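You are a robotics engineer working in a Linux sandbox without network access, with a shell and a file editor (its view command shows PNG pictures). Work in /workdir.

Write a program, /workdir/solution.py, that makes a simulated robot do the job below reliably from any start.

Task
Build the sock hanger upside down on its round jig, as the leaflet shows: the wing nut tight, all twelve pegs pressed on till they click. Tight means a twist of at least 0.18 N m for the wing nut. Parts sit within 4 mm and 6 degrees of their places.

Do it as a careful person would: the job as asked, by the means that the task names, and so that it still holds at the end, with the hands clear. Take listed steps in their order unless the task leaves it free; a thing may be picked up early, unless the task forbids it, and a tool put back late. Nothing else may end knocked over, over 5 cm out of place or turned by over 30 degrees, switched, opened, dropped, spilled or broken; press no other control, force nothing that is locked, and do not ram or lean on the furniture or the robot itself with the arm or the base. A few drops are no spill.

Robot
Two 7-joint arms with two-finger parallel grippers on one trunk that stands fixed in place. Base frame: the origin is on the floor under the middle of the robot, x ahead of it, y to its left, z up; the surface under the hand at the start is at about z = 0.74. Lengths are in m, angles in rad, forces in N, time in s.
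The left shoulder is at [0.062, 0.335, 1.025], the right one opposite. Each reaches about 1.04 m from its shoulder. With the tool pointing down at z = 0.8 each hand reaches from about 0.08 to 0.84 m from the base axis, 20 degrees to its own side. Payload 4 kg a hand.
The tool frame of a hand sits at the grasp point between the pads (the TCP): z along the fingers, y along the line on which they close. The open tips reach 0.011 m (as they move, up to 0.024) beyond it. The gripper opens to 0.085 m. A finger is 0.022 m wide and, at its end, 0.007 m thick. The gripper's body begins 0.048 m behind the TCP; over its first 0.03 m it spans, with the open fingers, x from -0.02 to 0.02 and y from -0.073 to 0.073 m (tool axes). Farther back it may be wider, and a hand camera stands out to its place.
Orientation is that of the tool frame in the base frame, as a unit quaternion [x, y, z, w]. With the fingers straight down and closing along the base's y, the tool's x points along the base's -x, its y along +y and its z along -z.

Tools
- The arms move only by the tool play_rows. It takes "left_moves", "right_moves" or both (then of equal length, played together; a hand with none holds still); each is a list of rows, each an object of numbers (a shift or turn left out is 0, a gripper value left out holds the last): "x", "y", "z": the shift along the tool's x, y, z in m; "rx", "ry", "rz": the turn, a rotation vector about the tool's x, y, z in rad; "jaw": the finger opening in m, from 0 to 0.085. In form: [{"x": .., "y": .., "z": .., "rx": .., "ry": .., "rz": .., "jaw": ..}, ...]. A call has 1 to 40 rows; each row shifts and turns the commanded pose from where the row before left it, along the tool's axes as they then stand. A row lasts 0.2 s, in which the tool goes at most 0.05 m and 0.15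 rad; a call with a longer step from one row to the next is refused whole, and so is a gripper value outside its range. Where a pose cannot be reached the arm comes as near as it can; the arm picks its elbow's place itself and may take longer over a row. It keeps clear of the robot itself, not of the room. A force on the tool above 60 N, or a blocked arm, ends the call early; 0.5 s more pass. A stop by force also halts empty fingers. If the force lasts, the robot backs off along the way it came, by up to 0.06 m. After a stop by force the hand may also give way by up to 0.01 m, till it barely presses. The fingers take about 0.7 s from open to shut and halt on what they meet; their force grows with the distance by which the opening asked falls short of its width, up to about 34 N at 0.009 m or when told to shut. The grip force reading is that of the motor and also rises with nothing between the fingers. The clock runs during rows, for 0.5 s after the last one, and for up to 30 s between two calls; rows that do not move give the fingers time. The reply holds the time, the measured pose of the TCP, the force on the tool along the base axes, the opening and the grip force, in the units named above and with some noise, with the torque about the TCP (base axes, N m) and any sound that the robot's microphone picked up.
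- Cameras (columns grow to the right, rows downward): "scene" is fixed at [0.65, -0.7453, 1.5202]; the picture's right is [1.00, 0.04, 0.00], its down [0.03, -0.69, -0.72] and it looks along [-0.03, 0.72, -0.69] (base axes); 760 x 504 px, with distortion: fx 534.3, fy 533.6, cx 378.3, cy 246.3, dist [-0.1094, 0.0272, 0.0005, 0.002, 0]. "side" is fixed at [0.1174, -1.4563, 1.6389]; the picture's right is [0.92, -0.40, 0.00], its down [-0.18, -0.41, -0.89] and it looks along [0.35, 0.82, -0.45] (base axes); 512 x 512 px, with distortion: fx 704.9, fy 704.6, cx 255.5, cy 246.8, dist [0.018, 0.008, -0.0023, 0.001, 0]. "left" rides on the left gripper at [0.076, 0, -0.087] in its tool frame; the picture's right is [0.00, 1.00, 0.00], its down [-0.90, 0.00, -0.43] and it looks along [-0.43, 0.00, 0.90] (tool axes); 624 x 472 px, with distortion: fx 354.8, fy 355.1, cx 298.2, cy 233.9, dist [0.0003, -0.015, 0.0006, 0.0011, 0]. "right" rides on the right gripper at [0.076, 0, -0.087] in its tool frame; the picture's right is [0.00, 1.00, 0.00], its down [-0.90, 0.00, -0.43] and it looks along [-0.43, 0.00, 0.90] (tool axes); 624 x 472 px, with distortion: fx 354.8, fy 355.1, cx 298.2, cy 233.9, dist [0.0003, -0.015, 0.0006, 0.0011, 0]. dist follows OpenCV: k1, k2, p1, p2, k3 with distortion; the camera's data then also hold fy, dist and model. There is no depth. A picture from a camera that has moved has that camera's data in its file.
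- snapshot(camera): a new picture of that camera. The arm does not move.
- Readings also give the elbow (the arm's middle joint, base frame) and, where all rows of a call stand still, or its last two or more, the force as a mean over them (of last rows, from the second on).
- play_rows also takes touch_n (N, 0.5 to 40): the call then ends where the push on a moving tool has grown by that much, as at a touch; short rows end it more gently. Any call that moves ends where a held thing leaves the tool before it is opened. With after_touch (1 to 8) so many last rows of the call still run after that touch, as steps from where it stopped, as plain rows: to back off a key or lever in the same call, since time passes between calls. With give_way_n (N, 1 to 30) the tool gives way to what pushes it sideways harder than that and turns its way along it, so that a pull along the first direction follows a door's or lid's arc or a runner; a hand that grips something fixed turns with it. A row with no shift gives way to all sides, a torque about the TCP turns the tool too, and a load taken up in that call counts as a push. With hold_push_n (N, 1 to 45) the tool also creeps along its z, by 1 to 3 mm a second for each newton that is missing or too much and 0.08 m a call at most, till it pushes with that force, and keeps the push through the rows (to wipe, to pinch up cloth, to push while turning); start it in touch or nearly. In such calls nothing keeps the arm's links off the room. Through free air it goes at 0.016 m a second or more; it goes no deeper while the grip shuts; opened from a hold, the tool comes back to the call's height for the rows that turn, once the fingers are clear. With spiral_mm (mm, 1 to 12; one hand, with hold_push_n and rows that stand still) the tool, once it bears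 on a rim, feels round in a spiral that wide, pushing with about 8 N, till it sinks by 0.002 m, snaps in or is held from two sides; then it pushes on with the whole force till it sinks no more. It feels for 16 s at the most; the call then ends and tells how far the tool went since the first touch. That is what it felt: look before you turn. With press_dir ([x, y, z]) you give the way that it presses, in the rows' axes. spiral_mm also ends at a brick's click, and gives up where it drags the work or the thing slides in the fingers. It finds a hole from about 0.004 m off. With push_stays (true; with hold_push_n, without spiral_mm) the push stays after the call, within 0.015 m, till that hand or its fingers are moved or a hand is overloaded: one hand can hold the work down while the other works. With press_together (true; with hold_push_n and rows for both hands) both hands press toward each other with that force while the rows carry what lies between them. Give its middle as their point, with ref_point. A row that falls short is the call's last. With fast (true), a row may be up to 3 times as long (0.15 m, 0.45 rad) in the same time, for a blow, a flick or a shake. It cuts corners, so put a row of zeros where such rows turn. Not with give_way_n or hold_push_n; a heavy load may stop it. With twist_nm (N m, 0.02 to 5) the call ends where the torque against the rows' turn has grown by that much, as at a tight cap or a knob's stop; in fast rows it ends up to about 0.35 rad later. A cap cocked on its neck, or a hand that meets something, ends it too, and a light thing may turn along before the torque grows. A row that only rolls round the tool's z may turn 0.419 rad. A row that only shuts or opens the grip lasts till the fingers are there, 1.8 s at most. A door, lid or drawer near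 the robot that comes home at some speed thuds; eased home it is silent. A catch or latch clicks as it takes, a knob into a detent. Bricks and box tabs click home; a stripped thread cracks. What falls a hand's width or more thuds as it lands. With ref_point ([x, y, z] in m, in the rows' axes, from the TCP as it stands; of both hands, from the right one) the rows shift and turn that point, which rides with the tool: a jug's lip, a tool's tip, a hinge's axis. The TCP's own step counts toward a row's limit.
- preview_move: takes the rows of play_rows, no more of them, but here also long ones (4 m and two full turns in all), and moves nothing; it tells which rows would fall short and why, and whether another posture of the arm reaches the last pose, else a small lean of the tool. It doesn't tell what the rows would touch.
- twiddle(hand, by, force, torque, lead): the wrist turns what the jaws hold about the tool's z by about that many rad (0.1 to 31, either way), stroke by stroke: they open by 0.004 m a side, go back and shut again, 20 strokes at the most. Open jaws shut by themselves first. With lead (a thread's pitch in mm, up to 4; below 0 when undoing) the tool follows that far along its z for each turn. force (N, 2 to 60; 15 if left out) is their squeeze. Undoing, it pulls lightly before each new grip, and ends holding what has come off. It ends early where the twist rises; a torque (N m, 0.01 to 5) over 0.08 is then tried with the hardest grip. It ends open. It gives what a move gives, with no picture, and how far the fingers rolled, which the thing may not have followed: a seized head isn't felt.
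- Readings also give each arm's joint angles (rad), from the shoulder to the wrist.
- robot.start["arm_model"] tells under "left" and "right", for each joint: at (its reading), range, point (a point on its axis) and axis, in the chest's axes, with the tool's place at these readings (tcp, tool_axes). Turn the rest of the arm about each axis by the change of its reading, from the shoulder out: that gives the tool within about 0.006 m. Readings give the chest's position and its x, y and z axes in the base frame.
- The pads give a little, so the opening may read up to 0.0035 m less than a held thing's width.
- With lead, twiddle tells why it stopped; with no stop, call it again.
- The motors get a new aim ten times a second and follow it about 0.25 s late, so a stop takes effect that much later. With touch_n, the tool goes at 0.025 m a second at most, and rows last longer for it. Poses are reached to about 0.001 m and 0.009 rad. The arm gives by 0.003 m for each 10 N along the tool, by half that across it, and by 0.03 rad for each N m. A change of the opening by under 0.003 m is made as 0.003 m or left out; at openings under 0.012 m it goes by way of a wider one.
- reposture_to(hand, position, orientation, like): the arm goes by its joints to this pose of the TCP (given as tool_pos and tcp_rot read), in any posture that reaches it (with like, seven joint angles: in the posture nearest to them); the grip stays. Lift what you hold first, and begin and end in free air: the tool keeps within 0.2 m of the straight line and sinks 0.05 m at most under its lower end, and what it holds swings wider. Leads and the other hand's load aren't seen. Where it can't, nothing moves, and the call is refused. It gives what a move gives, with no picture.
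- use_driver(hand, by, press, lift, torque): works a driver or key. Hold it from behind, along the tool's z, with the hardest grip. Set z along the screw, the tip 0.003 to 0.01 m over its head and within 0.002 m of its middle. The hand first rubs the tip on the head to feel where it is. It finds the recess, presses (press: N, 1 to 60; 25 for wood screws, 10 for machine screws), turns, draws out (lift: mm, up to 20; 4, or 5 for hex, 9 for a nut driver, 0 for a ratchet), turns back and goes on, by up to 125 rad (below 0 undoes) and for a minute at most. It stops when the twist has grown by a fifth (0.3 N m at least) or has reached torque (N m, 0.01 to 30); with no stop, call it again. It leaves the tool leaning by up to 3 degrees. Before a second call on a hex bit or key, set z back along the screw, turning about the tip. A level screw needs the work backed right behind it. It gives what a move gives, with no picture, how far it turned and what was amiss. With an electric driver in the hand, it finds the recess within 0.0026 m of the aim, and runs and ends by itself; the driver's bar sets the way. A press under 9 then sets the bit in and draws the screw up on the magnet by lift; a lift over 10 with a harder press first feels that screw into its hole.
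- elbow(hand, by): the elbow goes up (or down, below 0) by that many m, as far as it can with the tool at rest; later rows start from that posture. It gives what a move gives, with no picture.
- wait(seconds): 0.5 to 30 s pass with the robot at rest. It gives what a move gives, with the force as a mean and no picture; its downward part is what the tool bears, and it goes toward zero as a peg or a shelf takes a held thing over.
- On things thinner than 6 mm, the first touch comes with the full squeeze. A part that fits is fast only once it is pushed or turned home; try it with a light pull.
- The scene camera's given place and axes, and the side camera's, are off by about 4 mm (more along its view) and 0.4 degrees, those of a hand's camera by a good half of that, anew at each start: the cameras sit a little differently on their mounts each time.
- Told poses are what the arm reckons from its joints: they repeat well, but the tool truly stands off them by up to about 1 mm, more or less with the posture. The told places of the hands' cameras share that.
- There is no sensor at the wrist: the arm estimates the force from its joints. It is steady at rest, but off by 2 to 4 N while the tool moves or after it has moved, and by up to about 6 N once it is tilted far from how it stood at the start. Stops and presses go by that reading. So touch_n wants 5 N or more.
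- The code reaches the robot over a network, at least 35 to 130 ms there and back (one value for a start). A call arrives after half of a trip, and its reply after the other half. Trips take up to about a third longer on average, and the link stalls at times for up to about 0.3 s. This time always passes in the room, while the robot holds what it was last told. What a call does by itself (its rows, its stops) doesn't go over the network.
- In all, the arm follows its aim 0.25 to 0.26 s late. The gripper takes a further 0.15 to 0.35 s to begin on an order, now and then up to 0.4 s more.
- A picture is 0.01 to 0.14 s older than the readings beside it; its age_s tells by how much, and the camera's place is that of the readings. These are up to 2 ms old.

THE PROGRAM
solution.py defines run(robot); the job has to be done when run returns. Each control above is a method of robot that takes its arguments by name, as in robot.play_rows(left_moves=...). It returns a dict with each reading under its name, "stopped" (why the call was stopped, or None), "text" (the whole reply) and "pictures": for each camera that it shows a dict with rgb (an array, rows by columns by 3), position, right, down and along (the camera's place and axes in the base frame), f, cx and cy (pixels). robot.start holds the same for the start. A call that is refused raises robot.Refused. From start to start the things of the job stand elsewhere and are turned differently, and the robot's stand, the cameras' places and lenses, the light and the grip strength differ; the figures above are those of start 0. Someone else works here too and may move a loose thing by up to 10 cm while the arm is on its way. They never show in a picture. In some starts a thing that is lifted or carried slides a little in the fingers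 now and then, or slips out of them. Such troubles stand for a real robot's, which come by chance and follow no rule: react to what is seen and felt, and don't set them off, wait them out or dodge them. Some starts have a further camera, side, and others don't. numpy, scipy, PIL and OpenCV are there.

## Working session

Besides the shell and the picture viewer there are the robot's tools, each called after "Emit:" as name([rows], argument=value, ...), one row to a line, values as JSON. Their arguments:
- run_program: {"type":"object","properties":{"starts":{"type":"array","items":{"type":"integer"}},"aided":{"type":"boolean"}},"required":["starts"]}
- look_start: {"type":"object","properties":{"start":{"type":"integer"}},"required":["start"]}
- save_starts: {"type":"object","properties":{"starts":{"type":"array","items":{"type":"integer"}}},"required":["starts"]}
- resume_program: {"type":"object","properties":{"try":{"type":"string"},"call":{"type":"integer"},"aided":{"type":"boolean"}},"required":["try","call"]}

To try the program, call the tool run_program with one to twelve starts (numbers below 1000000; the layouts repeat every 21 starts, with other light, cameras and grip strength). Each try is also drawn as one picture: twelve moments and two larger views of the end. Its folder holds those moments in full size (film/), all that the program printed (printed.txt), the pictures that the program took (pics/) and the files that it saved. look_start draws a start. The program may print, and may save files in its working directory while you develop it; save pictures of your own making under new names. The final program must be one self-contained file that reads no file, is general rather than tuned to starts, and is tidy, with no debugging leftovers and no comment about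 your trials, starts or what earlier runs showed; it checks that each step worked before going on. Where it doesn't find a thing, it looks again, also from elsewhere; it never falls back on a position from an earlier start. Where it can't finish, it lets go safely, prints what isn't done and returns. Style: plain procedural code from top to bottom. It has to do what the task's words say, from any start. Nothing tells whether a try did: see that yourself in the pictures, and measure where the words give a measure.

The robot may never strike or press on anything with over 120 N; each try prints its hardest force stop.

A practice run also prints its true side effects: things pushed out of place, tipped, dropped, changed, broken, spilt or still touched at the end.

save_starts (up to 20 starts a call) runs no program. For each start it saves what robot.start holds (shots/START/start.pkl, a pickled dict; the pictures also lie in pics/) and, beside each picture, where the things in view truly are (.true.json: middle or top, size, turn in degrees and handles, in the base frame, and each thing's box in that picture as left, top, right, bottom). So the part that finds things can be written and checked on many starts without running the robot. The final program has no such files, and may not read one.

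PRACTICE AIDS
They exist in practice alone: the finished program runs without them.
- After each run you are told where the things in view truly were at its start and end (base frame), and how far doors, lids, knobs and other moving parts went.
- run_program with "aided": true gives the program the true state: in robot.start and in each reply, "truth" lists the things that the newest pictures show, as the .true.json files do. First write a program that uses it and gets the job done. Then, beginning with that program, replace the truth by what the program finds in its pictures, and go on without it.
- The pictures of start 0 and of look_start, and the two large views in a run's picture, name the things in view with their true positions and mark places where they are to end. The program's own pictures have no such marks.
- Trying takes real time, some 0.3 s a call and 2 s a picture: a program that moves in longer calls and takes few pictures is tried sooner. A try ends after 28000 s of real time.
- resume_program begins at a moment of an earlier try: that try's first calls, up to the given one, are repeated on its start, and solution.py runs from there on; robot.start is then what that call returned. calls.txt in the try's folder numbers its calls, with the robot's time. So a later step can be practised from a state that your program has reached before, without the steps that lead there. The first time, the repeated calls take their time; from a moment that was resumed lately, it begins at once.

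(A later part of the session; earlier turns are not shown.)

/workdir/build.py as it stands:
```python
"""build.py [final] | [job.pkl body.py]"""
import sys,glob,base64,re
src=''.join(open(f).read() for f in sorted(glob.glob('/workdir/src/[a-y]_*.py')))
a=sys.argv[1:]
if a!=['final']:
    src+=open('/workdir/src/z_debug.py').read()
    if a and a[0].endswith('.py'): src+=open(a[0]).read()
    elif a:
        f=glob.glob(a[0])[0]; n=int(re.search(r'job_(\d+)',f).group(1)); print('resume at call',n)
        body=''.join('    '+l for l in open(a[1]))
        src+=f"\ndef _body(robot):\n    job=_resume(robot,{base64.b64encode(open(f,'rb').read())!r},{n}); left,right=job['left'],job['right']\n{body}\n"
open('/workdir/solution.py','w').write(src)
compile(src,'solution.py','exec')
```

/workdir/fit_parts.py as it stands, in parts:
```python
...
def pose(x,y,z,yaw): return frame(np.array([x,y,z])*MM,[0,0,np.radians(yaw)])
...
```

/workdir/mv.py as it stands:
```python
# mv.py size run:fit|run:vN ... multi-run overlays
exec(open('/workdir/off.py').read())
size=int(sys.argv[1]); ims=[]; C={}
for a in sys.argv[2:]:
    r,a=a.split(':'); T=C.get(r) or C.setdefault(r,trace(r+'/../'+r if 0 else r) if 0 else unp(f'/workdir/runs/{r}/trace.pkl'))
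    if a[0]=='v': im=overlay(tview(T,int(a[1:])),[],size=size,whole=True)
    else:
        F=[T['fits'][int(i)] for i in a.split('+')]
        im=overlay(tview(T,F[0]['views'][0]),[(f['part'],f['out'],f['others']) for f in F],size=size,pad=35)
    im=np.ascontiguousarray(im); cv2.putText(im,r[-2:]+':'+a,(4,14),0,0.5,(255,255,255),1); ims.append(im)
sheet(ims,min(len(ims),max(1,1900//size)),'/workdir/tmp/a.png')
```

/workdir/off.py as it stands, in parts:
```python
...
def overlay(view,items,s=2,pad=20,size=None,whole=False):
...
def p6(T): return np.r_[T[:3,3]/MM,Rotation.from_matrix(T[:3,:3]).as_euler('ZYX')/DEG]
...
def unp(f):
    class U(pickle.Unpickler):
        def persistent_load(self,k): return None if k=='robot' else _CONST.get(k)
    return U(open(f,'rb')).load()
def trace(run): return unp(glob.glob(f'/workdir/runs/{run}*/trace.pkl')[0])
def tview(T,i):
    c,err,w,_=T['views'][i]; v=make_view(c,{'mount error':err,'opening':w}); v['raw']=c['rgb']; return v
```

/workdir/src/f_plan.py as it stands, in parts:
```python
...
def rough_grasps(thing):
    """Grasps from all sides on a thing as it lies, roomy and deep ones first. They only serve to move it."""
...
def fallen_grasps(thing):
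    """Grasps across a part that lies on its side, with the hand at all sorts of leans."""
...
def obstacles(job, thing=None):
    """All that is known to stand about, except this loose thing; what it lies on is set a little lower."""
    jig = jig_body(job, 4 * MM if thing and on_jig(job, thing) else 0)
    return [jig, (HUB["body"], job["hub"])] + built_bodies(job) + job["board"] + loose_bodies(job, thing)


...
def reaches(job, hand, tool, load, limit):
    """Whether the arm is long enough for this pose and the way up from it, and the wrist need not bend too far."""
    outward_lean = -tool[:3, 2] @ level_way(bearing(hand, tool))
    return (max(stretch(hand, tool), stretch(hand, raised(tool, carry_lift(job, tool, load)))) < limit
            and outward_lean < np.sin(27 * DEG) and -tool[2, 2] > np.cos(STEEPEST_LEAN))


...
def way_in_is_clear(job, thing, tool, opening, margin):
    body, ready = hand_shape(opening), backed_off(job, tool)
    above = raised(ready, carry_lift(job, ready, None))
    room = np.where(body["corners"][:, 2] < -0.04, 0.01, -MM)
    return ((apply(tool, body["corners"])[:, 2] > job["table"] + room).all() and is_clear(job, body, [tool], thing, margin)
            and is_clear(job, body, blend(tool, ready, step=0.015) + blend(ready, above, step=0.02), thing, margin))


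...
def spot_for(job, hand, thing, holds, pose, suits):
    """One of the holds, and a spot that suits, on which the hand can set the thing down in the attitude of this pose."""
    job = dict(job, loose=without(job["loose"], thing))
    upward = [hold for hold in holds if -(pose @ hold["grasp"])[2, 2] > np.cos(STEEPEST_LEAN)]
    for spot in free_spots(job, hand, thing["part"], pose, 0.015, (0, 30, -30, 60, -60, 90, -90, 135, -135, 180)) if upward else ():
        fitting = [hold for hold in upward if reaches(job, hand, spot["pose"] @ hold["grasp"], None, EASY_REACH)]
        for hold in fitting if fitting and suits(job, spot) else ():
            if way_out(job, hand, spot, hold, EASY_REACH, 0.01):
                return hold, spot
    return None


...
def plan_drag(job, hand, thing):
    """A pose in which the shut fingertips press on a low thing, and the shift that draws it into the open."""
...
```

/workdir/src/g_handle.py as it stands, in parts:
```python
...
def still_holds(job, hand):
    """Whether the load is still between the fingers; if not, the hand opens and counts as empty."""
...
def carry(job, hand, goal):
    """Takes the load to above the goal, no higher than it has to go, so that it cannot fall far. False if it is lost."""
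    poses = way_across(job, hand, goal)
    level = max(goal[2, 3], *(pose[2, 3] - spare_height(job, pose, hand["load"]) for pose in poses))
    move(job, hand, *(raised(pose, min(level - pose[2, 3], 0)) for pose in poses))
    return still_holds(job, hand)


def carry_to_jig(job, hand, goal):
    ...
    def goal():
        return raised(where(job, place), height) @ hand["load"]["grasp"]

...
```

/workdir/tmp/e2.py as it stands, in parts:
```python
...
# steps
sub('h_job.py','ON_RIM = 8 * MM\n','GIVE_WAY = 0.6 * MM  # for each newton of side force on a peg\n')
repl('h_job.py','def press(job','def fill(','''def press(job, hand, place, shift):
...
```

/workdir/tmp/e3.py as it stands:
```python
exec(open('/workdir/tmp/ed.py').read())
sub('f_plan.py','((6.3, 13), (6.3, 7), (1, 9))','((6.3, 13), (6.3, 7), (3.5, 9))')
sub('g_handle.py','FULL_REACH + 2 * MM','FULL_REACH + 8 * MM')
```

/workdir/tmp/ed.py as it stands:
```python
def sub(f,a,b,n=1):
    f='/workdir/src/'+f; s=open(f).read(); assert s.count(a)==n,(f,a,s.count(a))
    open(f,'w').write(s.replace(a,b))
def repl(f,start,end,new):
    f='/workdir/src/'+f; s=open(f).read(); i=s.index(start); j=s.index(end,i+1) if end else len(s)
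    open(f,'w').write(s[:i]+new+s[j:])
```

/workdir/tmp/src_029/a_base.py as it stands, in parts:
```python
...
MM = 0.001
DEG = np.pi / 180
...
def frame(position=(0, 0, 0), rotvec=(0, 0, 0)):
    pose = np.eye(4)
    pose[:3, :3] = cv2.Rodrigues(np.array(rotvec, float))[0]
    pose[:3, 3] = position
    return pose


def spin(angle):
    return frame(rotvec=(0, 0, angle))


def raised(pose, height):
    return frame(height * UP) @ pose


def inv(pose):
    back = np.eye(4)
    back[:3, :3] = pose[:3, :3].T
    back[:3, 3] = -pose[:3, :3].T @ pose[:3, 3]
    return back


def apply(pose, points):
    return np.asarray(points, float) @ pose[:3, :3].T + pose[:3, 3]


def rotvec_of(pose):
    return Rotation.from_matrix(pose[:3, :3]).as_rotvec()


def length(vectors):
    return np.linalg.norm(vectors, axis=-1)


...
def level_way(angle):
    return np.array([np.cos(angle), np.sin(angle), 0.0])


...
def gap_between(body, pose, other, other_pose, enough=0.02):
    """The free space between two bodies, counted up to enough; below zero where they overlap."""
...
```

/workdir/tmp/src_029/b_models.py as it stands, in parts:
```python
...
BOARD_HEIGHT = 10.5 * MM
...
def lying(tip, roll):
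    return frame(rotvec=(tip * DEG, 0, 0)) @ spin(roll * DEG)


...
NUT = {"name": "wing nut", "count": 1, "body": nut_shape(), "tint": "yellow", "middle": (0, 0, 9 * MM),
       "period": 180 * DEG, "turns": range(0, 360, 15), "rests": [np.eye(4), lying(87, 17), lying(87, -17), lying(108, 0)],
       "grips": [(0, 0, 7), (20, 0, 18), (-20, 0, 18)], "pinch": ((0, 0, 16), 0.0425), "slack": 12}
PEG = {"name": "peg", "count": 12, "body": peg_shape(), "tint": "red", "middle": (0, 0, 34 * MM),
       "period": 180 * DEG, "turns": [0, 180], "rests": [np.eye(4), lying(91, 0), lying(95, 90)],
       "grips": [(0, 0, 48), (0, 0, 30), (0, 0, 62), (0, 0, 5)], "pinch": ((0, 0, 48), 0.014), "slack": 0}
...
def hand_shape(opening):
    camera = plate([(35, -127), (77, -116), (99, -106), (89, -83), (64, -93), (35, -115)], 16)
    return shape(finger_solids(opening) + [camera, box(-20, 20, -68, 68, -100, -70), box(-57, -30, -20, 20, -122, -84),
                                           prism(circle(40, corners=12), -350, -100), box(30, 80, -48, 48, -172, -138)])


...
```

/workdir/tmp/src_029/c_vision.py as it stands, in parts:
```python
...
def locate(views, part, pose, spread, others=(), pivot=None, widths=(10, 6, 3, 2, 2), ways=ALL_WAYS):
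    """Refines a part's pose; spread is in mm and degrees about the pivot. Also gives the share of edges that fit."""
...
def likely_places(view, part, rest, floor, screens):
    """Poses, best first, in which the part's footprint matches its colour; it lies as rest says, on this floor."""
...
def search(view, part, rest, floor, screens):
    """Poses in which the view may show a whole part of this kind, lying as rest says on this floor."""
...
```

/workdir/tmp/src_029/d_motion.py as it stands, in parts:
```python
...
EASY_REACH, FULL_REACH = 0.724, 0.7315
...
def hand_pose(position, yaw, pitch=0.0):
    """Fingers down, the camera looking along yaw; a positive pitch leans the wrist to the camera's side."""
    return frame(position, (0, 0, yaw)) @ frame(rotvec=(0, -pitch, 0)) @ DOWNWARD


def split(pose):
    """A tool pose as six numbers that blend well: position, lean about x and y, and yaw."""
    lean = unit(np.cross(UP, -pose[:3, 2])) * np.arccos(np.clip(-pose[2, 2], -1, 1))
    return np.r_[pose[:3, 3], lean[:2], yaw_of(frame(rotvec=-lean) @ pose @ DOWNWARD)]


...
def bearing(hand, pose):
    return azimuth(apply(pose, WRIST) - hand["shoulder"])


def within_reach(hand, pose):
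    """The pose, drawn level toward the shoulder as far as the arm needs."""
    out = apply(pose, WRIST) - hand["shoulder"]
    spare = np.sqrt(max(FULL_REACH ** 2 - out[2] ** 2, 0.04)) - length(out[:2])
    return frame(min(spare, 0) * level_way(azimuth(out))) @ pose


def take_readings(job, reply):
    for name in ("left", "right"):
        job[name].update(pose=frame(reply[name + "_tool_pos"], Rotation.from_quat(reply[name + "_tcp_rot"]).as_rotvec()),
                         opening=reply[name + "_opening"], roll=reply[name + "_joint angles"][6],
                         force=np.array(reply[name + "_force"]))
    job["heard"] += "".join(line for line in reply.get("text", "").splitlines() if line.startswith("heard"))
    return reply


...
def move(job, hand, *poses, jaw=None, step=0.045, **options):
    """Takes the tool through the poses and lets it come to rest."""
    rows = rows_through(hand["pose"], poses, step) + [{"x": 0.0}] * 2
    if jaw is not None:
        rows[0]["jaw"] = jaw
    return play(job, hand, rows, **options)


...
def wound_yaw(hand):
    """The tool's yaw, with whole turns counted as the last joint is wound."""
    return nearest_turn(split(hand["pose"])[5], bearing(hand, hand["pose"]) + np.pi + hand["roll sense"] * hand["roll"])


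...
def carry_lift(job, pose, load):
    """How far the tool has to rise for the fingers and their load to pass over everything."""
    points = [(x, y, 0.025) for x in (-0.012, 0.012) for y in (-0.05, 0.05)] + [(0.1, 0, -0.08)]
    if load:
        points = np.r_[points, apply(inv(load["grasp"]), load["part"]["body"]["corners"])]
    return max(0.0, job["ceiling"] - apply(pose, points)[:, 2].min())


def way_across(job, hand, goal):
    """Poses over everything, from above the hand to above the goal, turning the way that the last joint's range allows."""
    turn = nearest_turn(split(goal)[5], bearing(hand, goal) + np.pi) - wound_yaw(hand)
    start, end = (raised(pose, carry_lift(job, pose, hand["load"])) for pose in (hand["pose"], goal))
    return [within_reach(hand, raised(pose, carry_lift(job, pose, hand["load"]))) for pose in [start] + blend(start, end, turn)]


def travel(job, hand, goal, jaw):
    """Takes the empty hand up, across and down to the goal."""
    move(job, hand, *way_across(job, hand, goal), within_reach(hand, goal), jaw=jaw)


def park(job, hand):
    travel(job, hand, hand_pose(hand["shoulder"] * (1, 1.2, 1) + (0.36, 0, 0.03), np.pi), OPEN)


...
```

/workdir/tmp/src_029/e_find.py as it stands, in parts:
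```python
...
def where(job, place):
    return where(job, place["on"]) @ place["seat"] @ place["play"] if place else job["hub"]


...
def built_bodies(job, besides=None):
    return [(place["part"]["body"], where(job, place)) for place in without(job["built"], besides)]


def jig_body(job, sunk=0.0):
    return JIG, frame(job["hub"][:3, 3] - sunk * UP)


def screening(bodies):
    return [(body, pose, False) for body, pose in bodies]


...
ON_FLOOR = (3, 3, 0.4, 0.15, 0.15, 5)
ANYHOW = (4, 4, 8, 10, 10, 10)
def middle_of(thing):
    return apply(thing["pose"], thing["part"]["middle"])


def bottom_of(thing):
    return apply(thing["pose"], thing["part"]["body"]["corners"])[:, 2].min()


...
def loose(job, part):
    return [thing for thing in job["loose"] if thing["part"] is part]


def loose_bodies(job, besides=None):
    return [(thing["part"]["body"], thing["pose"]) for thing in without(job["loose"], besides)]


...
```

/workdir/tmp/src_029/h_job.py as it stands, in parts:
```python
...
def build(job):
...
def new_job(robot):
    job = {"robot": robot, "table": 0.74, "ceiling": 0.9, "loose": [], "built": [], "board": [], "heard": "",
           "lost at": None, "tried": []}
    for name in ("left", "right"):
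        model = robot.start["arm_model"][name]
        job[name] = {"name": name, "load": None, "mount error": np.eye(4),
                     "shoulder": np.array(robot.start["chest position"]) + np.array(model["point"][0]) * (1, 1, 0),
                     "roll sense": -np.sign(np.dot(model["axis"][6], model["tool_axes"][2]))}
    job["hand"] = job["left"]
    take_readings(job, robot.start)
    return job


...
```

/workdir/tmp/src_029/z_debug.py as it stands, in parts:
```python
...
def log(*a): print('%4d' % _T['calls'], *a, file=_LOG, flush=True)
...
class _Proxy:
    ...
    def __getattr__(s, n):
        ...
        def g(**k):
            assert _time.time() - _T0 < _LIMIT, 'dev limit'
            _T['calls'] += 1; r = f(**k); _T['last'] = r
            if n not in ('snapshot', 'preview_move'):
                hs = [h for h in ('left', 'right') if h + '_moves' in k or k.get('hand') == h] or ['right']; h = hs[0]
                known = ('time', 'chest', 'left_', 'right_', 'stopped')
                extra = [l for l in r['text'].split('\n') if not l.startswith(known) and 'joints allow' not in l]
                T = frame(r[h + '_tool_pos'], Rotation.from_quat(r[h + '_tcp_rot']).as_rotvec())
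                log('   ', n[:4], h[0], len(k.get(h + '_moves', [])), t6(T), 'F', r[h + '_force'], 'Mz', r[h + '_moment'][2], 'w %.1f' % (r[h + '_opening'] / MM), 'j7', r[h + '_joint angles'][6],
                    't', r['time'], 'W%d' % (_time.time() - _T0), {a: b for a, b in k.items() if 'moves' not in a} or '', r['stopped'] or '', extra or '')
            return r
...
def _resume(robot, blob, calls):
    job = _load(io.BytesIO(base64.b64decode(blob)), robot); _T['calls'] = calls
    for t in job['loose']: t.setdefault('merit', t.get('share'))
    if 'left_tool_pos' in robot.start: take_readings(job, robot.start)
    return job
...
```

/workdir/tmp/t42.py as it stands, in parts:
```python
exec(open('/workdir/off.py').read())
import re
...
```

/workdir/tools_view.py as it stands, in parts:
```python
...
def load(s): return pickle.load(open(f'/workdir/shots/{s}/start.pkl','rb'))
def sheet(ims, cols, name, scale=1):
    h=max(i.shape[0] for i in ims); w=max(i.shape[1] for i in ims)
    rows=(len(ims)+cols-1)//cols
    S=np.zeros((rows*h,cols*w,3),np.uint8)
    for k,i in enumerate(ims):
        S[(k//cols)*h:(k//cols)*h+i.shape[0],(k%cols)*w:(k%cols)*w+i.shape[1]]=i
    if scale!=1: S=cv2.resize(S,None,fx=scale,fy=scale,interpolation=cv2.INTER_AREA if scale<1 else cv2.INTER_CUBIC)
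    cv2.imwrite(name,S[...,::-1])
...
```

```bash
cd /workdir; python mv.py 620 030_start50:v82 030_start50:v85 030_start50:v84 030_start50:v86 030_start50:v88 030_start50:v91; ls runs/030_start53/*.pkl | tail -5; ls runs/030_start55/*.pkl | tail -5
```

```text
runs/030_start53/job_0864_hunt.pkl
runs/030_start53/job_0882_hunt.pkl
runs/030_start53/job_0906_hunt.pkl
runs/030_start53/job_0925_fetch.pkl
runs/030_start53/trace.pkl
runs/030_start55/job_0957_fetch.pkl
runs/030_start55/job_0957_hunt.pkl
runs/030_start55/job_1012_fetch.pkl
runs/030_start55/job_1012_hunt.pkl
runs/030_start55/trace.pkl
```

View /workdir/tmp/a.png

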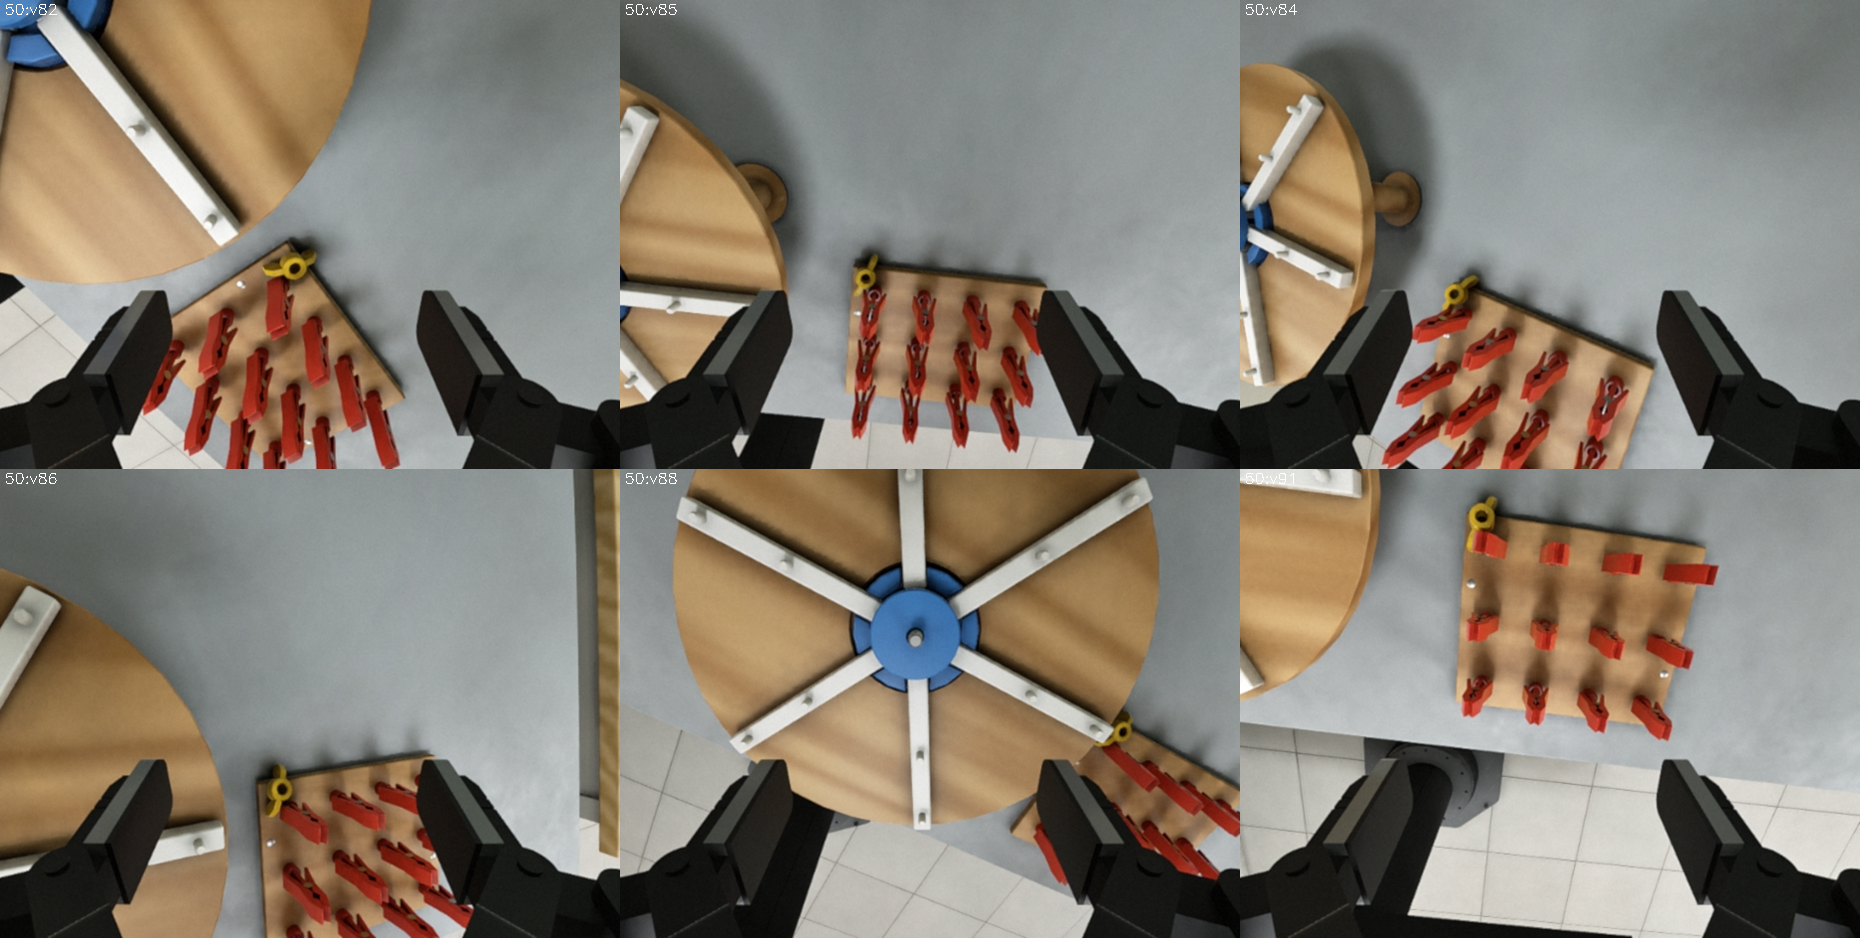

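```bash
cd /workdir; cat > tmp/t43.py <<'E'
exec(open('/workdir/off.py').read())
T=trace('030_start50'); job=unp(glob.glob('/workdir/runs/030_start50/job_0261_fetch.pkl')[0])
ims=[]
for v0 in (81,84,90):
    views=[tview(T,i) for i in range(v0,v0+3)]
    screens=built_bodies(job)+loose_bodies(job)+[jig_body(job)]
    for v in views:
        P=likely_places(v,NUT,np.eye(4),job['table']+BOARD_HEIGHT,screens)
        S=search(v,NUT,np.eye(4),job['table']+BOARD_HEIGHT,screens)
        print(v0,len(P),[p6(p)[:4].round() for p in P[:3]])
        for s in S:
            q,sh=locate(views,NUT,s,ON_FLOOR,screening(screens),widths=(4,2,2))
            if length(q[:2,3]-(0.68,-0.205))<0.03: print('   ',p6(q),sh, [round(locate([w],NUT,q,ON_FLOOR,screening(screens),widths=(4,2,2))[1],2) for w in views])
    ims+= [np.uint8(np.repeat(views[1]['tints']['yellow'][...,None],3,2)*255)]
v=tview(T,82); print(v['rgb'][262:280:3,290:315:4].round().astype(int).tolist()[2], v['rgb'][350,330],v['rgb'][200,300],v['rgb'][150,450])
sheet(ims,3,'/workdir/tmp/a.png')
E
python tmp/t43.py
cat > tmp/t44.py <<'E'
exec(open('/workdir/off.py').read())
job=unp(glob.glob('/workdir/runs/030_start55/job_0847_hunt.pkl')[0]); hand=job['right']; th=loose(job,PEG)[0]
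print(p6(th['pose']),th['pose'][:3,2],middle_of(th))
n=0
for hold in itertools.chain(fallen_grasps(th),rough_grasps(th)):
    tool=th['pose']@hold['grasp']
    r=reaches(job,hand,tool,dict(hold,part=PEG),EASY_REACH); body=hand_shape(hold['opening'])
    g=[round(gap_between(body,tool,o,p)/MM,1) for o,p in obstacles(job,th)]
    room=np.where(body['corners'][:,2]<-0.04,0.01,-MM); low=(apply(tool,body['corners'])[:,2]-job['table']-room).min()/MM
    if r and min(g)>-6: print(split(tool)/[MM,MM,MM,DEG,DEG,DEG],hold['opening'],min(g),np.argmin(g),'low %.1f'%low,way_in_is_clear(job,th,tool,hold['opening'],MM))
print(plan_drag(job,hand,th))
E
python tmp/t44.py
```

```text
81 1 [array([ 681., -208.,  750.,  165.])]
    [ 683.44 -208.58  750.91  157.67   -0.      0.01] 0.3151996533586757 [np.float64(0.51), np.float64(0.41), np.float64(0.44)]
81 1 [array([ 683., -209.,  750.,  165.])]
    [ 683.33 -208.82  750.91  154.03   -0.      0.01] 0.3055043434814451 [np.float64(0.48), np.float64(0.45), np.float64(0.48)]
81 1 [array([ 680., -205.,  750.,  165.])]
    [ 683.4  -208.67  750.97  156.52   -0.      0.01] 0.3360101996985695 [np.float64(0.52), np.float64(0.41), np.float64(0.47)]
84 1 [array([ 682., -208.,  750.,  150.])]
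    [ 683.29 -208.82  750.81  154.92   -0.01   -0.01] 0.3329986364893219 [np.float64(0.56), np.float64(0.54), np.float64(0.51)]
84 1 [array([ 683., -208.,  750.,  165.])]
    [ 682.95 -208.24  750.61  160.67   -0.01   -0.  ] 0.32238068490636834 [np.float64(0.6), np.float64(0.56), np.float64(0.45)]
84 1 [array([ 682., -209.,  750.,  165.])]
    [ 683.13 -208.44  750.65  161.39   -0.01    0.  ] 0.33679739980151857 [np.float64(0.56), np.float64(0.56), np.float64(0.53)]
90 1 [array([ 688., -213.,  750.,   90.])]
    [ 685.08 -208.53  750.62   99.54    0.      0.  ] 0.2989289096842543 [np.float64(0.67), np.float64(0.3), np.float64(0.35)]
90 1 [array([ 685., -208.,  750.,  150.])]
    [ 685.   -208.67  750.73  161.64    0.01   -0.  ] 0.3763716050942054 [np.float64(0.28), np.float64(0.63), np.float64(0.47)]
90 1 [array([ 681., -209.,  750.,  150.])]
    [ 680.53 -208.62  750.23  155.73   -0.     -0.01] 0.3222333814136229 [np.float64(0.16), np.float64(0.49), np.float64(0.32)]
[[185, 154, 44], [33, 21, 4], [31, 16, 1], [123, 95, 20], [161, 131, 34], [48, 37, 7], [18, 17, 13]] [150.82  99.25  72.01] [151.72 158.72 159.61] [138.29 145.12 145.56]
[ 703.35 -107.94  747.33 -100.06    0.     91.01] [-0.98  0.17 -0.02] [ 0.67 -0.1   0.75]
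[ 625.39 -106.88  761.39   20.46  -56.4  -160.06] 0.031 -5.8 0 low 0.8 False
[ 625.39 -106.88  761.39   20.46  -56.4  -160.06] 0.025 -5.8 0 low 0.5 False
[ 623.92 -107.41  762.3    20.46  -56.4  -160.06] 0.027 -5.1 0 low 1.5 False
None
```

View /workdir/tmp/a.png

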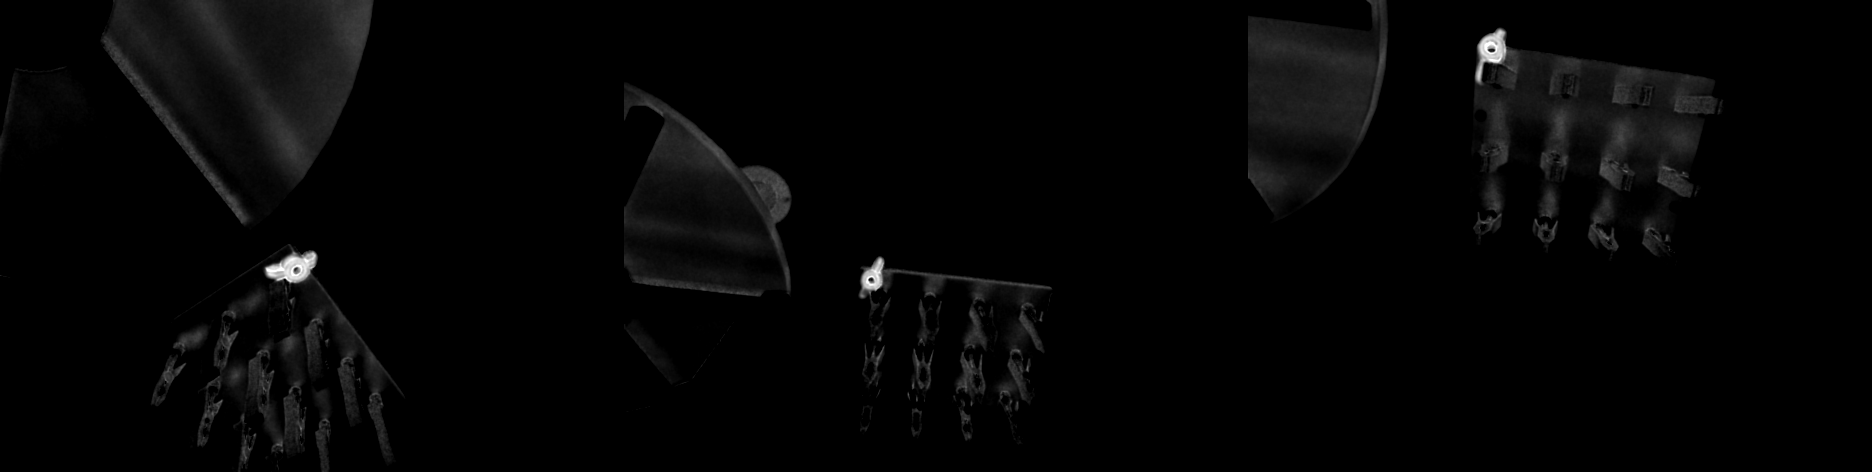

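```bash
cd /workdir; cat > tmp/t43.py <<'E'
exec(open('/workdir/off.py').read())
T=trace('030_start50'); job=unp(glob.glob('/workdir/runs/030_start50/job_0261_fetch.pkl')[0])
views=[tview(T,i) for i in (81,82,83)]
screens=built_bodies(job)+loose_bodies(job)+[jig_body(job)]
R=[]
for z in (0.750,0.760,0.77):
  for flip in (0,25,-25,180):
    for tl in (0,25,-25):
      p=frame((0.683,-0.2085,z+0.009))@spin(160*DEG)@frame(rotvec=(flip*DEG,0,0))@frame(rotvec=(0,tl*DEG,0))@frame((0,0,-0.009))
      R.append((*locate(views,NUT,p,ANYHOW,screening(screens),widths=(16,10,6,3,2,2)),z,flip,tl))
R.sort(key=lambda r:-r[1])
for r in R[:8]+[r for r in R if r[3]==0 and r[4]==0]: print(p6(r[0]),'%.2f'%r[1],r[2:],bottom_of({'part':NUT,'pose':r[0]}))
sheet([overlay(v,[(NUT,R[0][0],screening(screens))],size=500,pad=30) for v in views],3,'/workdir/tmp/a.png')
E
python tmp/t43.py
```

```text
[ 684.42 -208.85  766.92  159.4   -14.44  179.19] 0.79 (0.76, 180, -25) 0.7407159755372992
[ 684.44 -208.84  766.93  159.35  -14.59  179.25] 0.79 (0.77, 180, -25) 0.7406981926412487
[ 684.79 -209.03  766.77  159.03  -16.52  179.11] 0.77 (0.77, 180, 25) 0.7400692580949638
[ 684.66 -208.92  766.86  159.09  -15.69  179.33] 0.77 (0.77, 180, 0) 0.7403532611099292
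[ 684.64 -208.94  766.8   159.11  -15.71  179.27] 0.77 (0.76, 180, 0) 0.7402941687266332
[ 684.61 -208.95  766.77  159.2   -15.53  179.2 ] 0.77 (0.75, 180, 0) 0.740306334808316
[ 684.78 -209.02  766.75  159.    -16.39  179.17] 0.77 (0.76, 180, 25) 0.7400817152798693
[ 684.45 -208.86  766.86  159.34  -14.67  179.19] 0.77 (0.75, 180, -25) 0.7406064466793091
[ 682.19 -208.25  753.51  158.07   -9.66    4.19] 0.45 (0.76, 0, 0) 0.7520361820263104
[ 682.66 -207.93  753.7   158.36   -7.9     2.51] 0.45 (0.75, 0, 0) 0.7525319750254784
[ 683.55 -208.23  753.15  156.42   -1.82    1.46] 0.43 (0.77, 0, 0) 0.7528215613663455
```

View /workdir/tmp/a.png

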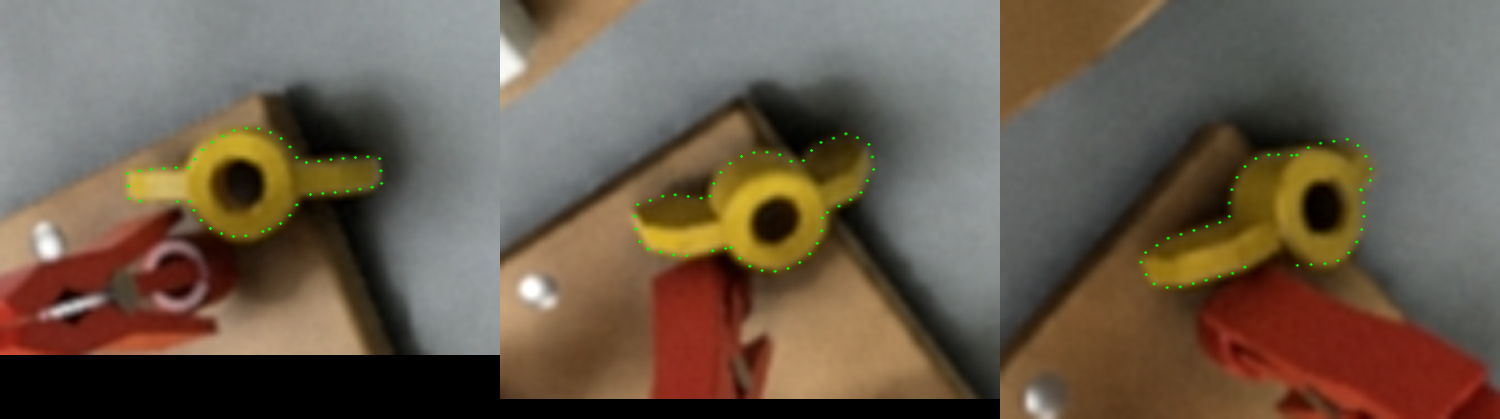

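```bash
cd /workdir; cat > tmp/body.py <<'E'
hand=right; home=[-0.215,0.463,-0.775,1.354,0.319,1.454,2.597]
def J(tag): log(tag,np.array(_T['last']['right_joint angles']).tolist(),_T['last']['right_elbow'])
log('start',robot.start['right_joint angles'],robot.start['right_elbow'])
move(job,hand,raised(hand['pose'],0.12)); J('up')
def tryrep(pose,like,tag):
    try:
        r=robot.reposture_to(hand='right',position=pose[:3,3].tolist(),orientation=Rotation.from_matrix(pose[:3,:3]).as_quat().tolist(),like=like); take_readings(job,r); J(tag); return True
    except robot.Refused as e: log(tag,'refused',str(e)[:400]); return False
like=[0,0.3,0,1.6,0,1.0,0]
move(job,hand,frame(np.array([0.6,-0.36,1.08])-hand['pose'][:3,3])@hand['pose']); J('moved')
ok=tryrep(hand_pose((0.6,-0.36,1.08),np.pi),like,'vertical')
if not ok: ok=tryrep(hand_pose((0.6,-0.36,1.08),np.pi,-45*DEG),like,'leaned')
if not ok:
    p=hand_pose((0.66,-0.36,1.05),np.pi,-45*DEG)@spin(-(split(hand['pose'])[5]-np.pi))
    move(job,hand,p); J('leaned by rows')
    ok=tryrep(hand_pose((0.66,-0.36,1.05),np.pi,-45*DEG),like,'leaned2')
park(job,hand); J('parked')
E
python build.py 'runs/030_start53/job_0925_fetch.pkl' tmp/body.py
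```

```text
resume at call 925
```

Emit:
resume_program(try="030_start53", call=925)

```text
start 53: the program ran to its end; ended at 2215 s after 7 calls; force stops 0; side effects: none; picture: runs/031_start53/film.png
truly, at the start (base frame, m): hanger arm middle [0.524, 0.251, 0.75], turned 83.0 degrees; hanger arm middle [0.579, 0.256, 0.75], turned 96.0 degrees; hanger arm middle [0.636, 0.216, 0.75], turned 85.0 degrees; hanger arm middle [0.684, 0.273, 0.75], turned 92.0 degrees; hanger arm middle [0.726, 0.254, 0.75], turned 82.0 degrees; hanger arm middle [0.836, 0.307, 0.75], turned 55.0 degrees; hub cover middle [0.783, -0.205, 0.744], turned -118.0 degrees; hanger peg middle [0.555, -0.218, 0.784], turned -90.0 degrees; hanger peg middle [0.555, -0.266, 0.784], turned -90.0 degrees; hanger peg middle [0.555, -0.314, 0.784], turned -90.0 degrees; hanger peg middle [0.555, -0.362, 0.784], turned -90.0 degrees; hanger peg middle [0.61, -0.218, 0.784], turned -90.0 degrees; hanger peg middle [0.61, -0.266, 0.784], turned -90.0 degrees; hanger peg middle [0.61, -0.314, 0.784], turned -90.0 degrees; hanger peg middle [0.61, -0.362, 0.784], turned -90.0 degrees; hanger peg middle [0.665, -0.218, 0.784], turned -90.0 degrees
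truly, at the end (base frame, m): hanger arm middle [0.754, -0.044, 0.833], turned -33.0 degrees; hanger arm middle [0.617, 0.046, 0.833], turned 146.0 degrees; hanger arm middle [0.69, 0.082, 0.833], turned 86.0 degrees; hanger arm middle [0.759, 0.037, 0.833], turned 26.0 degrees; hanger arm middle [0.612, -0.036, 0.833], turned -153.0 degrees; hanger arm middle [0.68, -0.081, 0.833], turned -94.0 degrees; hub cover middle [0.686, 0.001, 0.838], turned -62.0 degrees; hanger peg middle [0.745, -0.316, 0.746], turned -104.0 degrees; hanger peg middle [0.616, 0.047, 0.868], turned 146.0 degrees; hanger peg middle [0.759, -0.407, 0.746], turned -96.0 degrees; hanger peg middle [0.799, -0.074, 0.868], turned -34.0 degrees; hanger peg middle [0.69, 0.084, 0.868], turned -94.0 degrees; hanger peg middle [0.755, -0.045, 0.868], turned -34.0 degrees; hanger peg middle [0.61, -0.037, 0.868], turned -153.0 degrees; hanger peg middle [0.694, 0.136, 0.868], turned -93.0 degrees; hanger peg middle [0.761, 0.038, 0.868], turned 26.0 degrees
```

```bash
cd /workdir; cut -c1-520 runs/031_start53/log.txt
```

```text
 925 start [0.278, 1.175, 0.949, 0.874, 2.037, -1.508, -1.154] [0.4371, -0.231, 1.1829]
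 926     play r 5 [ 724.1 -270.3  947.4  -91.1  -15.     0. ] F [0.5, -1.1, 0.3] Mz -0.01 w 12.1 j7 -1.307 t 2205.0 W1799   
 926 up [0.22, 1.063, 0.972, 0.66, 2.079, -1.726, -1.307] [0.4229, -0.2571, 1.2251]
 927     play r 7 [ 599.8 -359.9 1080.3  -91.1  -15.     0. ] F [-0.4, -1.3, 0.1] Mz -0.11 w 12.1 j7 -1.047 t 2206.9 W1801   
 927 moved [0.244, 0.726, 1.079, 0.986, 2.279, -1.859, -1.047] [0.3369, -0.27, 1.3361]
 928 vertical refused it found no way there; nothing moved
 929 leaned refused it found no way there; nothing moved
 930     play r 8 [ 660.2 -360.  1049.8  -90.8   -0.7   44.9] F [-1.9, -1.5, 2.8] Mz 0.12 w 12.1 j7 -0.405 t 2209.3 W1804   
 930 leaned by rows [0.85, 0.567, 1.403, 1.864, 1.782, -0.759, -0.405] [0.2209, -0.1631, 1.3761]
 931 leaned2 refused it found no way there; nothing moved
 932     play r 21 [ 419.8 -396.4 1054.1  179.8   -0.1    0.1] F [0.2, -1.1, 1.8] Mz -0.02 w 84.8 j7 -2.073 t 2215.0 W1807   ['heard: thud']
 932 parked [0.834, 0.749, 1.902, 1.703, 2.435, -1.691, -2.073] [0.2659, -0.124, 1.329]
```

```bash
cd /workdir; cat > tmp/e4.py <<'E'
exec(open('/workdir/tmp/ed.py').read())
sub('d_motion.py','''opening=reply[name + "_opening"], roll=reply[name + "_joint angles"][6],''','''opening=reply[name + "_opening"], joints=np.array(reply[name + "_joint angles"]),''')
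sub('d_motion.py','''hand["roll sense"] * hand["roll"])''','''hand["roll sense"] * hand["joints"][6])''')
sub('d_motion.py','''def within_reach(hand, pose):''','''def outward_lean(hand, pose):
    """The angle by which the wrist leans away from the shoulder; below zero, the fingers point away from it."""
    return np.arcsin(-pose[:3, 2] @ level_way(bearing(hand, pose)))


def within_reach(hand, pose):''')
repl('d_motion.py','def travel(job, hand, goal, jaw):','def park(','''def pose_at(job, hand, joints):
    """The tool's pose at these joint angles."""
    model, pose = hand["model"], frame(job["robot"].start["chest position"])
    for point, axis, change in zip(model["point"], model["axis"], joints - model["at"]):
        pose = pose @ frame(point, change * np.array(axis)) @ inv(frame(point))
    return pose @ frame(model["tcp"], rotvec_of(np.transpose(model["tool_axes"])))


def turn_wrist_back(job, hand):
    """Where the wrist has flipped over, lifts the hand and takes the arm back to its first posture. False if it has not."""
    if hand["joints"][5] > -0.6:
        return False
    move(job, hand, within_reach(hand, raised(hand["pose"], carry_lift(job, hand["pose"], hand["load"]) + 0.05)))
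    for joints in np.linspace(hand["joints"] * (1, 0.7, 1, 1, 1, 1, 0.9), hand["model"]["at"][:6] + [0], 8):
        pose = pose_at(job, hand, joints)
        take_readings(job, job["robot"].reposture_to(hand=hand["name"], position=pose[:3, 3].tolist(), like=joints.tolist(),
                                                     orientation=Rotation.from_matrix(pose[:3, :3]).as_quat().tolist()))
    return True


def travel(job, hand, goal, jaw):
    """Takes the empty hand up, across and down to the goal."""
    move(job, hand, *way_across(job, hand, goal), within_reach(hand, goal), jaw=jaw)
    if turn_wrist_back(job, hand):
        move(job, hand, *way_across(job, hand, goal), within_reach(hand, goal))


''')
sub('f_plan.py','''    outward_lean = -tool[:3, 2] @ level_way(bearing(hand, tool))
''','')
sub('f_plan.py','''and outward_lean < np.sin(27 * DEG) and''','''and outward_lean(hand, tool) < 27 * DEG and''')
sub('f_plan.py','''    """One of the holds, and a spot that suits, on which the hand can set the thing down in the attitude of this pose."""''',
'''    """One of the holds, and a spot that suits, on which the hand can set the thing down in the attitude of this pose.

    The fingers are kept from pointing along the forearm there, where the wrist may flip over.
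    """''')
sub('f_plan.py','''        fitting = [hold for hold in upward if reaches(job, hand, spot["pose"] @ hold["grasp"], None, EASY_REACH)]
''','''        fitting = [hold for hold in upward if reaches(job, hand, spot["pose"] @ hold["grasp"], None, EASY_REACH)
                   and outward_lean(hand, spot["pose"] @ hold["grasp"]) > -31 * DEG]
''')
sub('g_handle.py','''    move(job, hand, *(raised(pose, min(level - pose[2, 3], 0)) for pose in poses))
''','''    move(job, hand, *(raised(pose, min(level - pose[2, 3], 0)) for pose in poses))
    if still_holds(job, hand) and turn_wrist_back(job, hand):
        move(job, hand, *way_across(job, hand, goal))
''')
sub('h_job.py','''"mount error": np.eye(4),
''','''"mount error": np.eye(4), "model": model,
''')
sub('b_models.py','''"turns": range(0, 360, 15), "rests": [np.eye(4), lying(87, 17), lying(87, -17), lying(108, 0)],''','''"turns": range(0, 360, 15),
       "rests": [np.eye(4), lying(87, 17), lying(87, -17), lying(108, 0), lying(180, 0)],''')
sub('z_debug.py',"""    if 'left_tool_pos' in robot.start""","""    for h in ('left', 'right'): job[h].setdefault('model', _MODEL[h])
    robot.start.setdefault('chest position', [0, 0, 1.025])
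    if 'left_tool_pos' in robot.start""")
sub('z_debug.py',"""'j7', r[h + '_joint angles'][6],""","""'j7', r[h + '_joint angles'][6],""")
sub('z_debug.py',"""'W%d' % (_time.time() - _T0), {a""","""'W%d' % (_time.time() - _T0), 'q%.1f/%.1f/%.1f' % tuple(r[h + '_joint angles'][i] for i in (2, 4, 5)), {a""")
E
python tmp/e4.py
python - <<'E'
s=open('/workdir/build.py').read()
if '_MODEL' not in s:
    s=s.replace('''src+=f"\\ndef _body''','''import pickle; src+='_MODEL='+repr(pickle.load(open('/workdir/shots/0/start.pkl','rb'))['arm_model'])
        src+=f"\\ndef _body''')
    open('/workdir/build.py','w').write(s)
E
cat > tmp/t45.py <<'E'
exec(open('/workdir/off.py').read())
S=pickle.load(open('/workdir/shots/0/start.pkl','rb'))
class R: start=S
job=new_job(R); h=job['right']
for q in ([0.278, 1.175, 0.949, 0.874, 2.037, -1.508, -1.154],[0.22, 1.063, 0.972, 0.66, 2.079, -1.726, -1.307],[0.834, 0.749, 1.902, 1.703, 2.435, -1.691, -2.073],[-0.278, 1.175, -0.949, 0.874, -2.037, -1.508, 3.0],[-0.834, 0.749, -1.902, 1.703, -2.435, -1.691, 2.073],[0.2,1.1,0,0.9,3,-1.2,0]):
    q=np.array(q); print(p6(pose_at(job,h,q))[:3], [ (pose_at(job,h,j)[:3,3]/MM).round().astype(int).tolist() for j in np.linspace(q*(1,0.7,1,1,1,1,0.9),h['model']['at'][:6]+[0],8)])
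import os
for d in sorted(glob.glob('/workdir/shots/*'))[:21]:
    s=pickle.load(open(d+'/start.pkl','rb')); print(d[-2:],s['left_tool_pos'],s['right_tool_pos'],s['left_joint angles'][4:],s['right_joint angles'][4:])
E
python tmp/t45.py
```

```text
[ 724.27 -269.55  826.75] [[751, -262, 1065], [855, -225, 1143], [917, -249, 1230], [935, -312, 1262], [906, -360, 1221], [824, -348, 1137], [686, -281, 1069], [502, -209, 1059]]
[ 723.99 -269.82  947.17] [[715, -272, 1158], [822, -217, 1240], [890, -231, 1341], [921, -302, 1379], [911, -363, 1320], [844, -356, 1200], [704, -285, 1093], [502, -209, 1059]]
[ 419.95 -396.52 1054.11] [[412, -405, 1096], [589, -412, 1088], [729, -396, 1121], [805, -396, 1159], [817, -410, 1155], [768, -393, 1101], [661, -314, 1047], [502, -209, 1059]]
[ 714.67 -396.99  845.96] [[736, -403, 1081], [849, -397, 1192], [902, -311, 1315], [881, -170, 1378], [801, -41, 1342], [695, 5, 1230], [590, -60, 1111], [502, -209, 1059]]
[ 385.36 -271.86 1070.46] [[376, -261, 1108], [555, -206, 1159], [667, -140, 1265], [686, -50, 1349], [639, 36, 1342], [576, 56, 1241], [531, -33, 1115], [502, -209, 1059]]
[ 682.86 -161.57  778.67] [[727, -153, 1001], [793, -51, 1093], [851, -41, 1212], [887, -112, 1281], [882, -206, 1264], [815, -262, 1180], [682, -256, 1091], [502, -209, 1059]]
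/0 [0.3581, 0.1141, 1.1519] [0.5016, -0.2087, 1.059] [0.042, 1.632, 2.475] [0.319, 1.454, 2.597]
/1 [0.4451, 0.1163, 1.0867] [0.4625, -0.2864, 1.0794] [0.168, 1.487, 2.484] [0.602, 1.606, 2.435]
10 [0.4469, 0.1086, 1.0522] [0.4095, -0.2104, 1.1323] [0.232, 1.4, 2.414] [0.26, 1.597, 2.541]
11 [0.5021, 0.2089, 1.0527] [0.4163, -0.1955, 1.0805] [0.361, 1.445, 2.56] [0.279, 1.449, 2.491]
12 [0.4366, 0.1449, 1.1341] [0.4726, -0.2684, 1.0597] [0.171, 1.62, 2.527] [0.49, 1.485, 2.524]
13 [0.4312, 0.1601, 1.1109] [0.4074, -0.2123, 1.1053] [0.22, 1.546, 2.499] [0.335, 1.539, 2.457]
14 [0.4436, 0.1212, 1.0851] [0.2911, -0.5902, 1.0631] [0.155, 1.482, 2.499] [0.002, 1.342, -2.295]
15 [0.4292, 0.1648, 1.1492] [0.4737, -0.2662, 1.0644] [0.108, 1.649, 2.62] [0.449, 1.482, 2.56]
16 [0.4332, 0.1536, 1.1221] [0.3935, -0.2378, 1.1106] [0.131, 1.571, 2.578] [0.457, 1.609, 2.346]
17 [0.4417, 0.1278, 1.1123] [0.4877, -0.2406, 1.0585] [0.145, 1.557, 2.524] [0.492, 1.489, 2.487]
18 [0.424, 0.1776, 1.1262] [0.4223, -0.1816, 1.1167] [0.155, 1.576, 2.592] [0.201, 1.55, 2.552]
19 [0.4318, 0.1578, 1.1442] [0.3975, -0.2318, 1.1179] [0.15, 1.642, 2.567] [0.302, 1.562, 2.529]
/2 [0.4298, 0.1636, 1.1393] [0.4991, -0.2143, 1.0571] [0.115, 1.614, 2.608] [0.312, 1.438, 2.613]
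/3 [0.4361, 0.1469, 1.0906] [0.4127, -0.2024, 1.0871] [0.145, 1.477, 2.55] [0.358, 1.492, 2.417]
/4 [0.4178, 0.1921, 1.1106] [0.4785, -0.2579, 1.076] [0.15, 1.518, 2.62] [0.494, 1.539, 2.506]
/5 [0.4261, 0.1724, 1.1402] [0.4279, -0.1709, 1.1286] [0.094, 1.616, 2.644] [0.159, 1.583, 2.58]
/6 [0.4409, 0.1286, 1.097] [0.3928, -0.2393, 1.1172] [0.201, 1.52, 2.47] [0.394, 1.597, 2.428]
/7 [0.442, 0.1262, 1.0756] [0.4063, -0.215, 1.1148] [0.188, 1.45, 2.478] [0.328, 1.567, 2.468]
/8 [0.4277, 0.1694, 1.1157] [0.4003, -0.2265, 1.144] [0.096, 1.539, 2.635] [0.155, 1.613, 2.683]
/9 [0.427, 0.1705, 1.1111] [0.4116, -0.2053, 1.1482] [0.15, 1.531, 2.583] [0.236, 1.648, 2.559]
```

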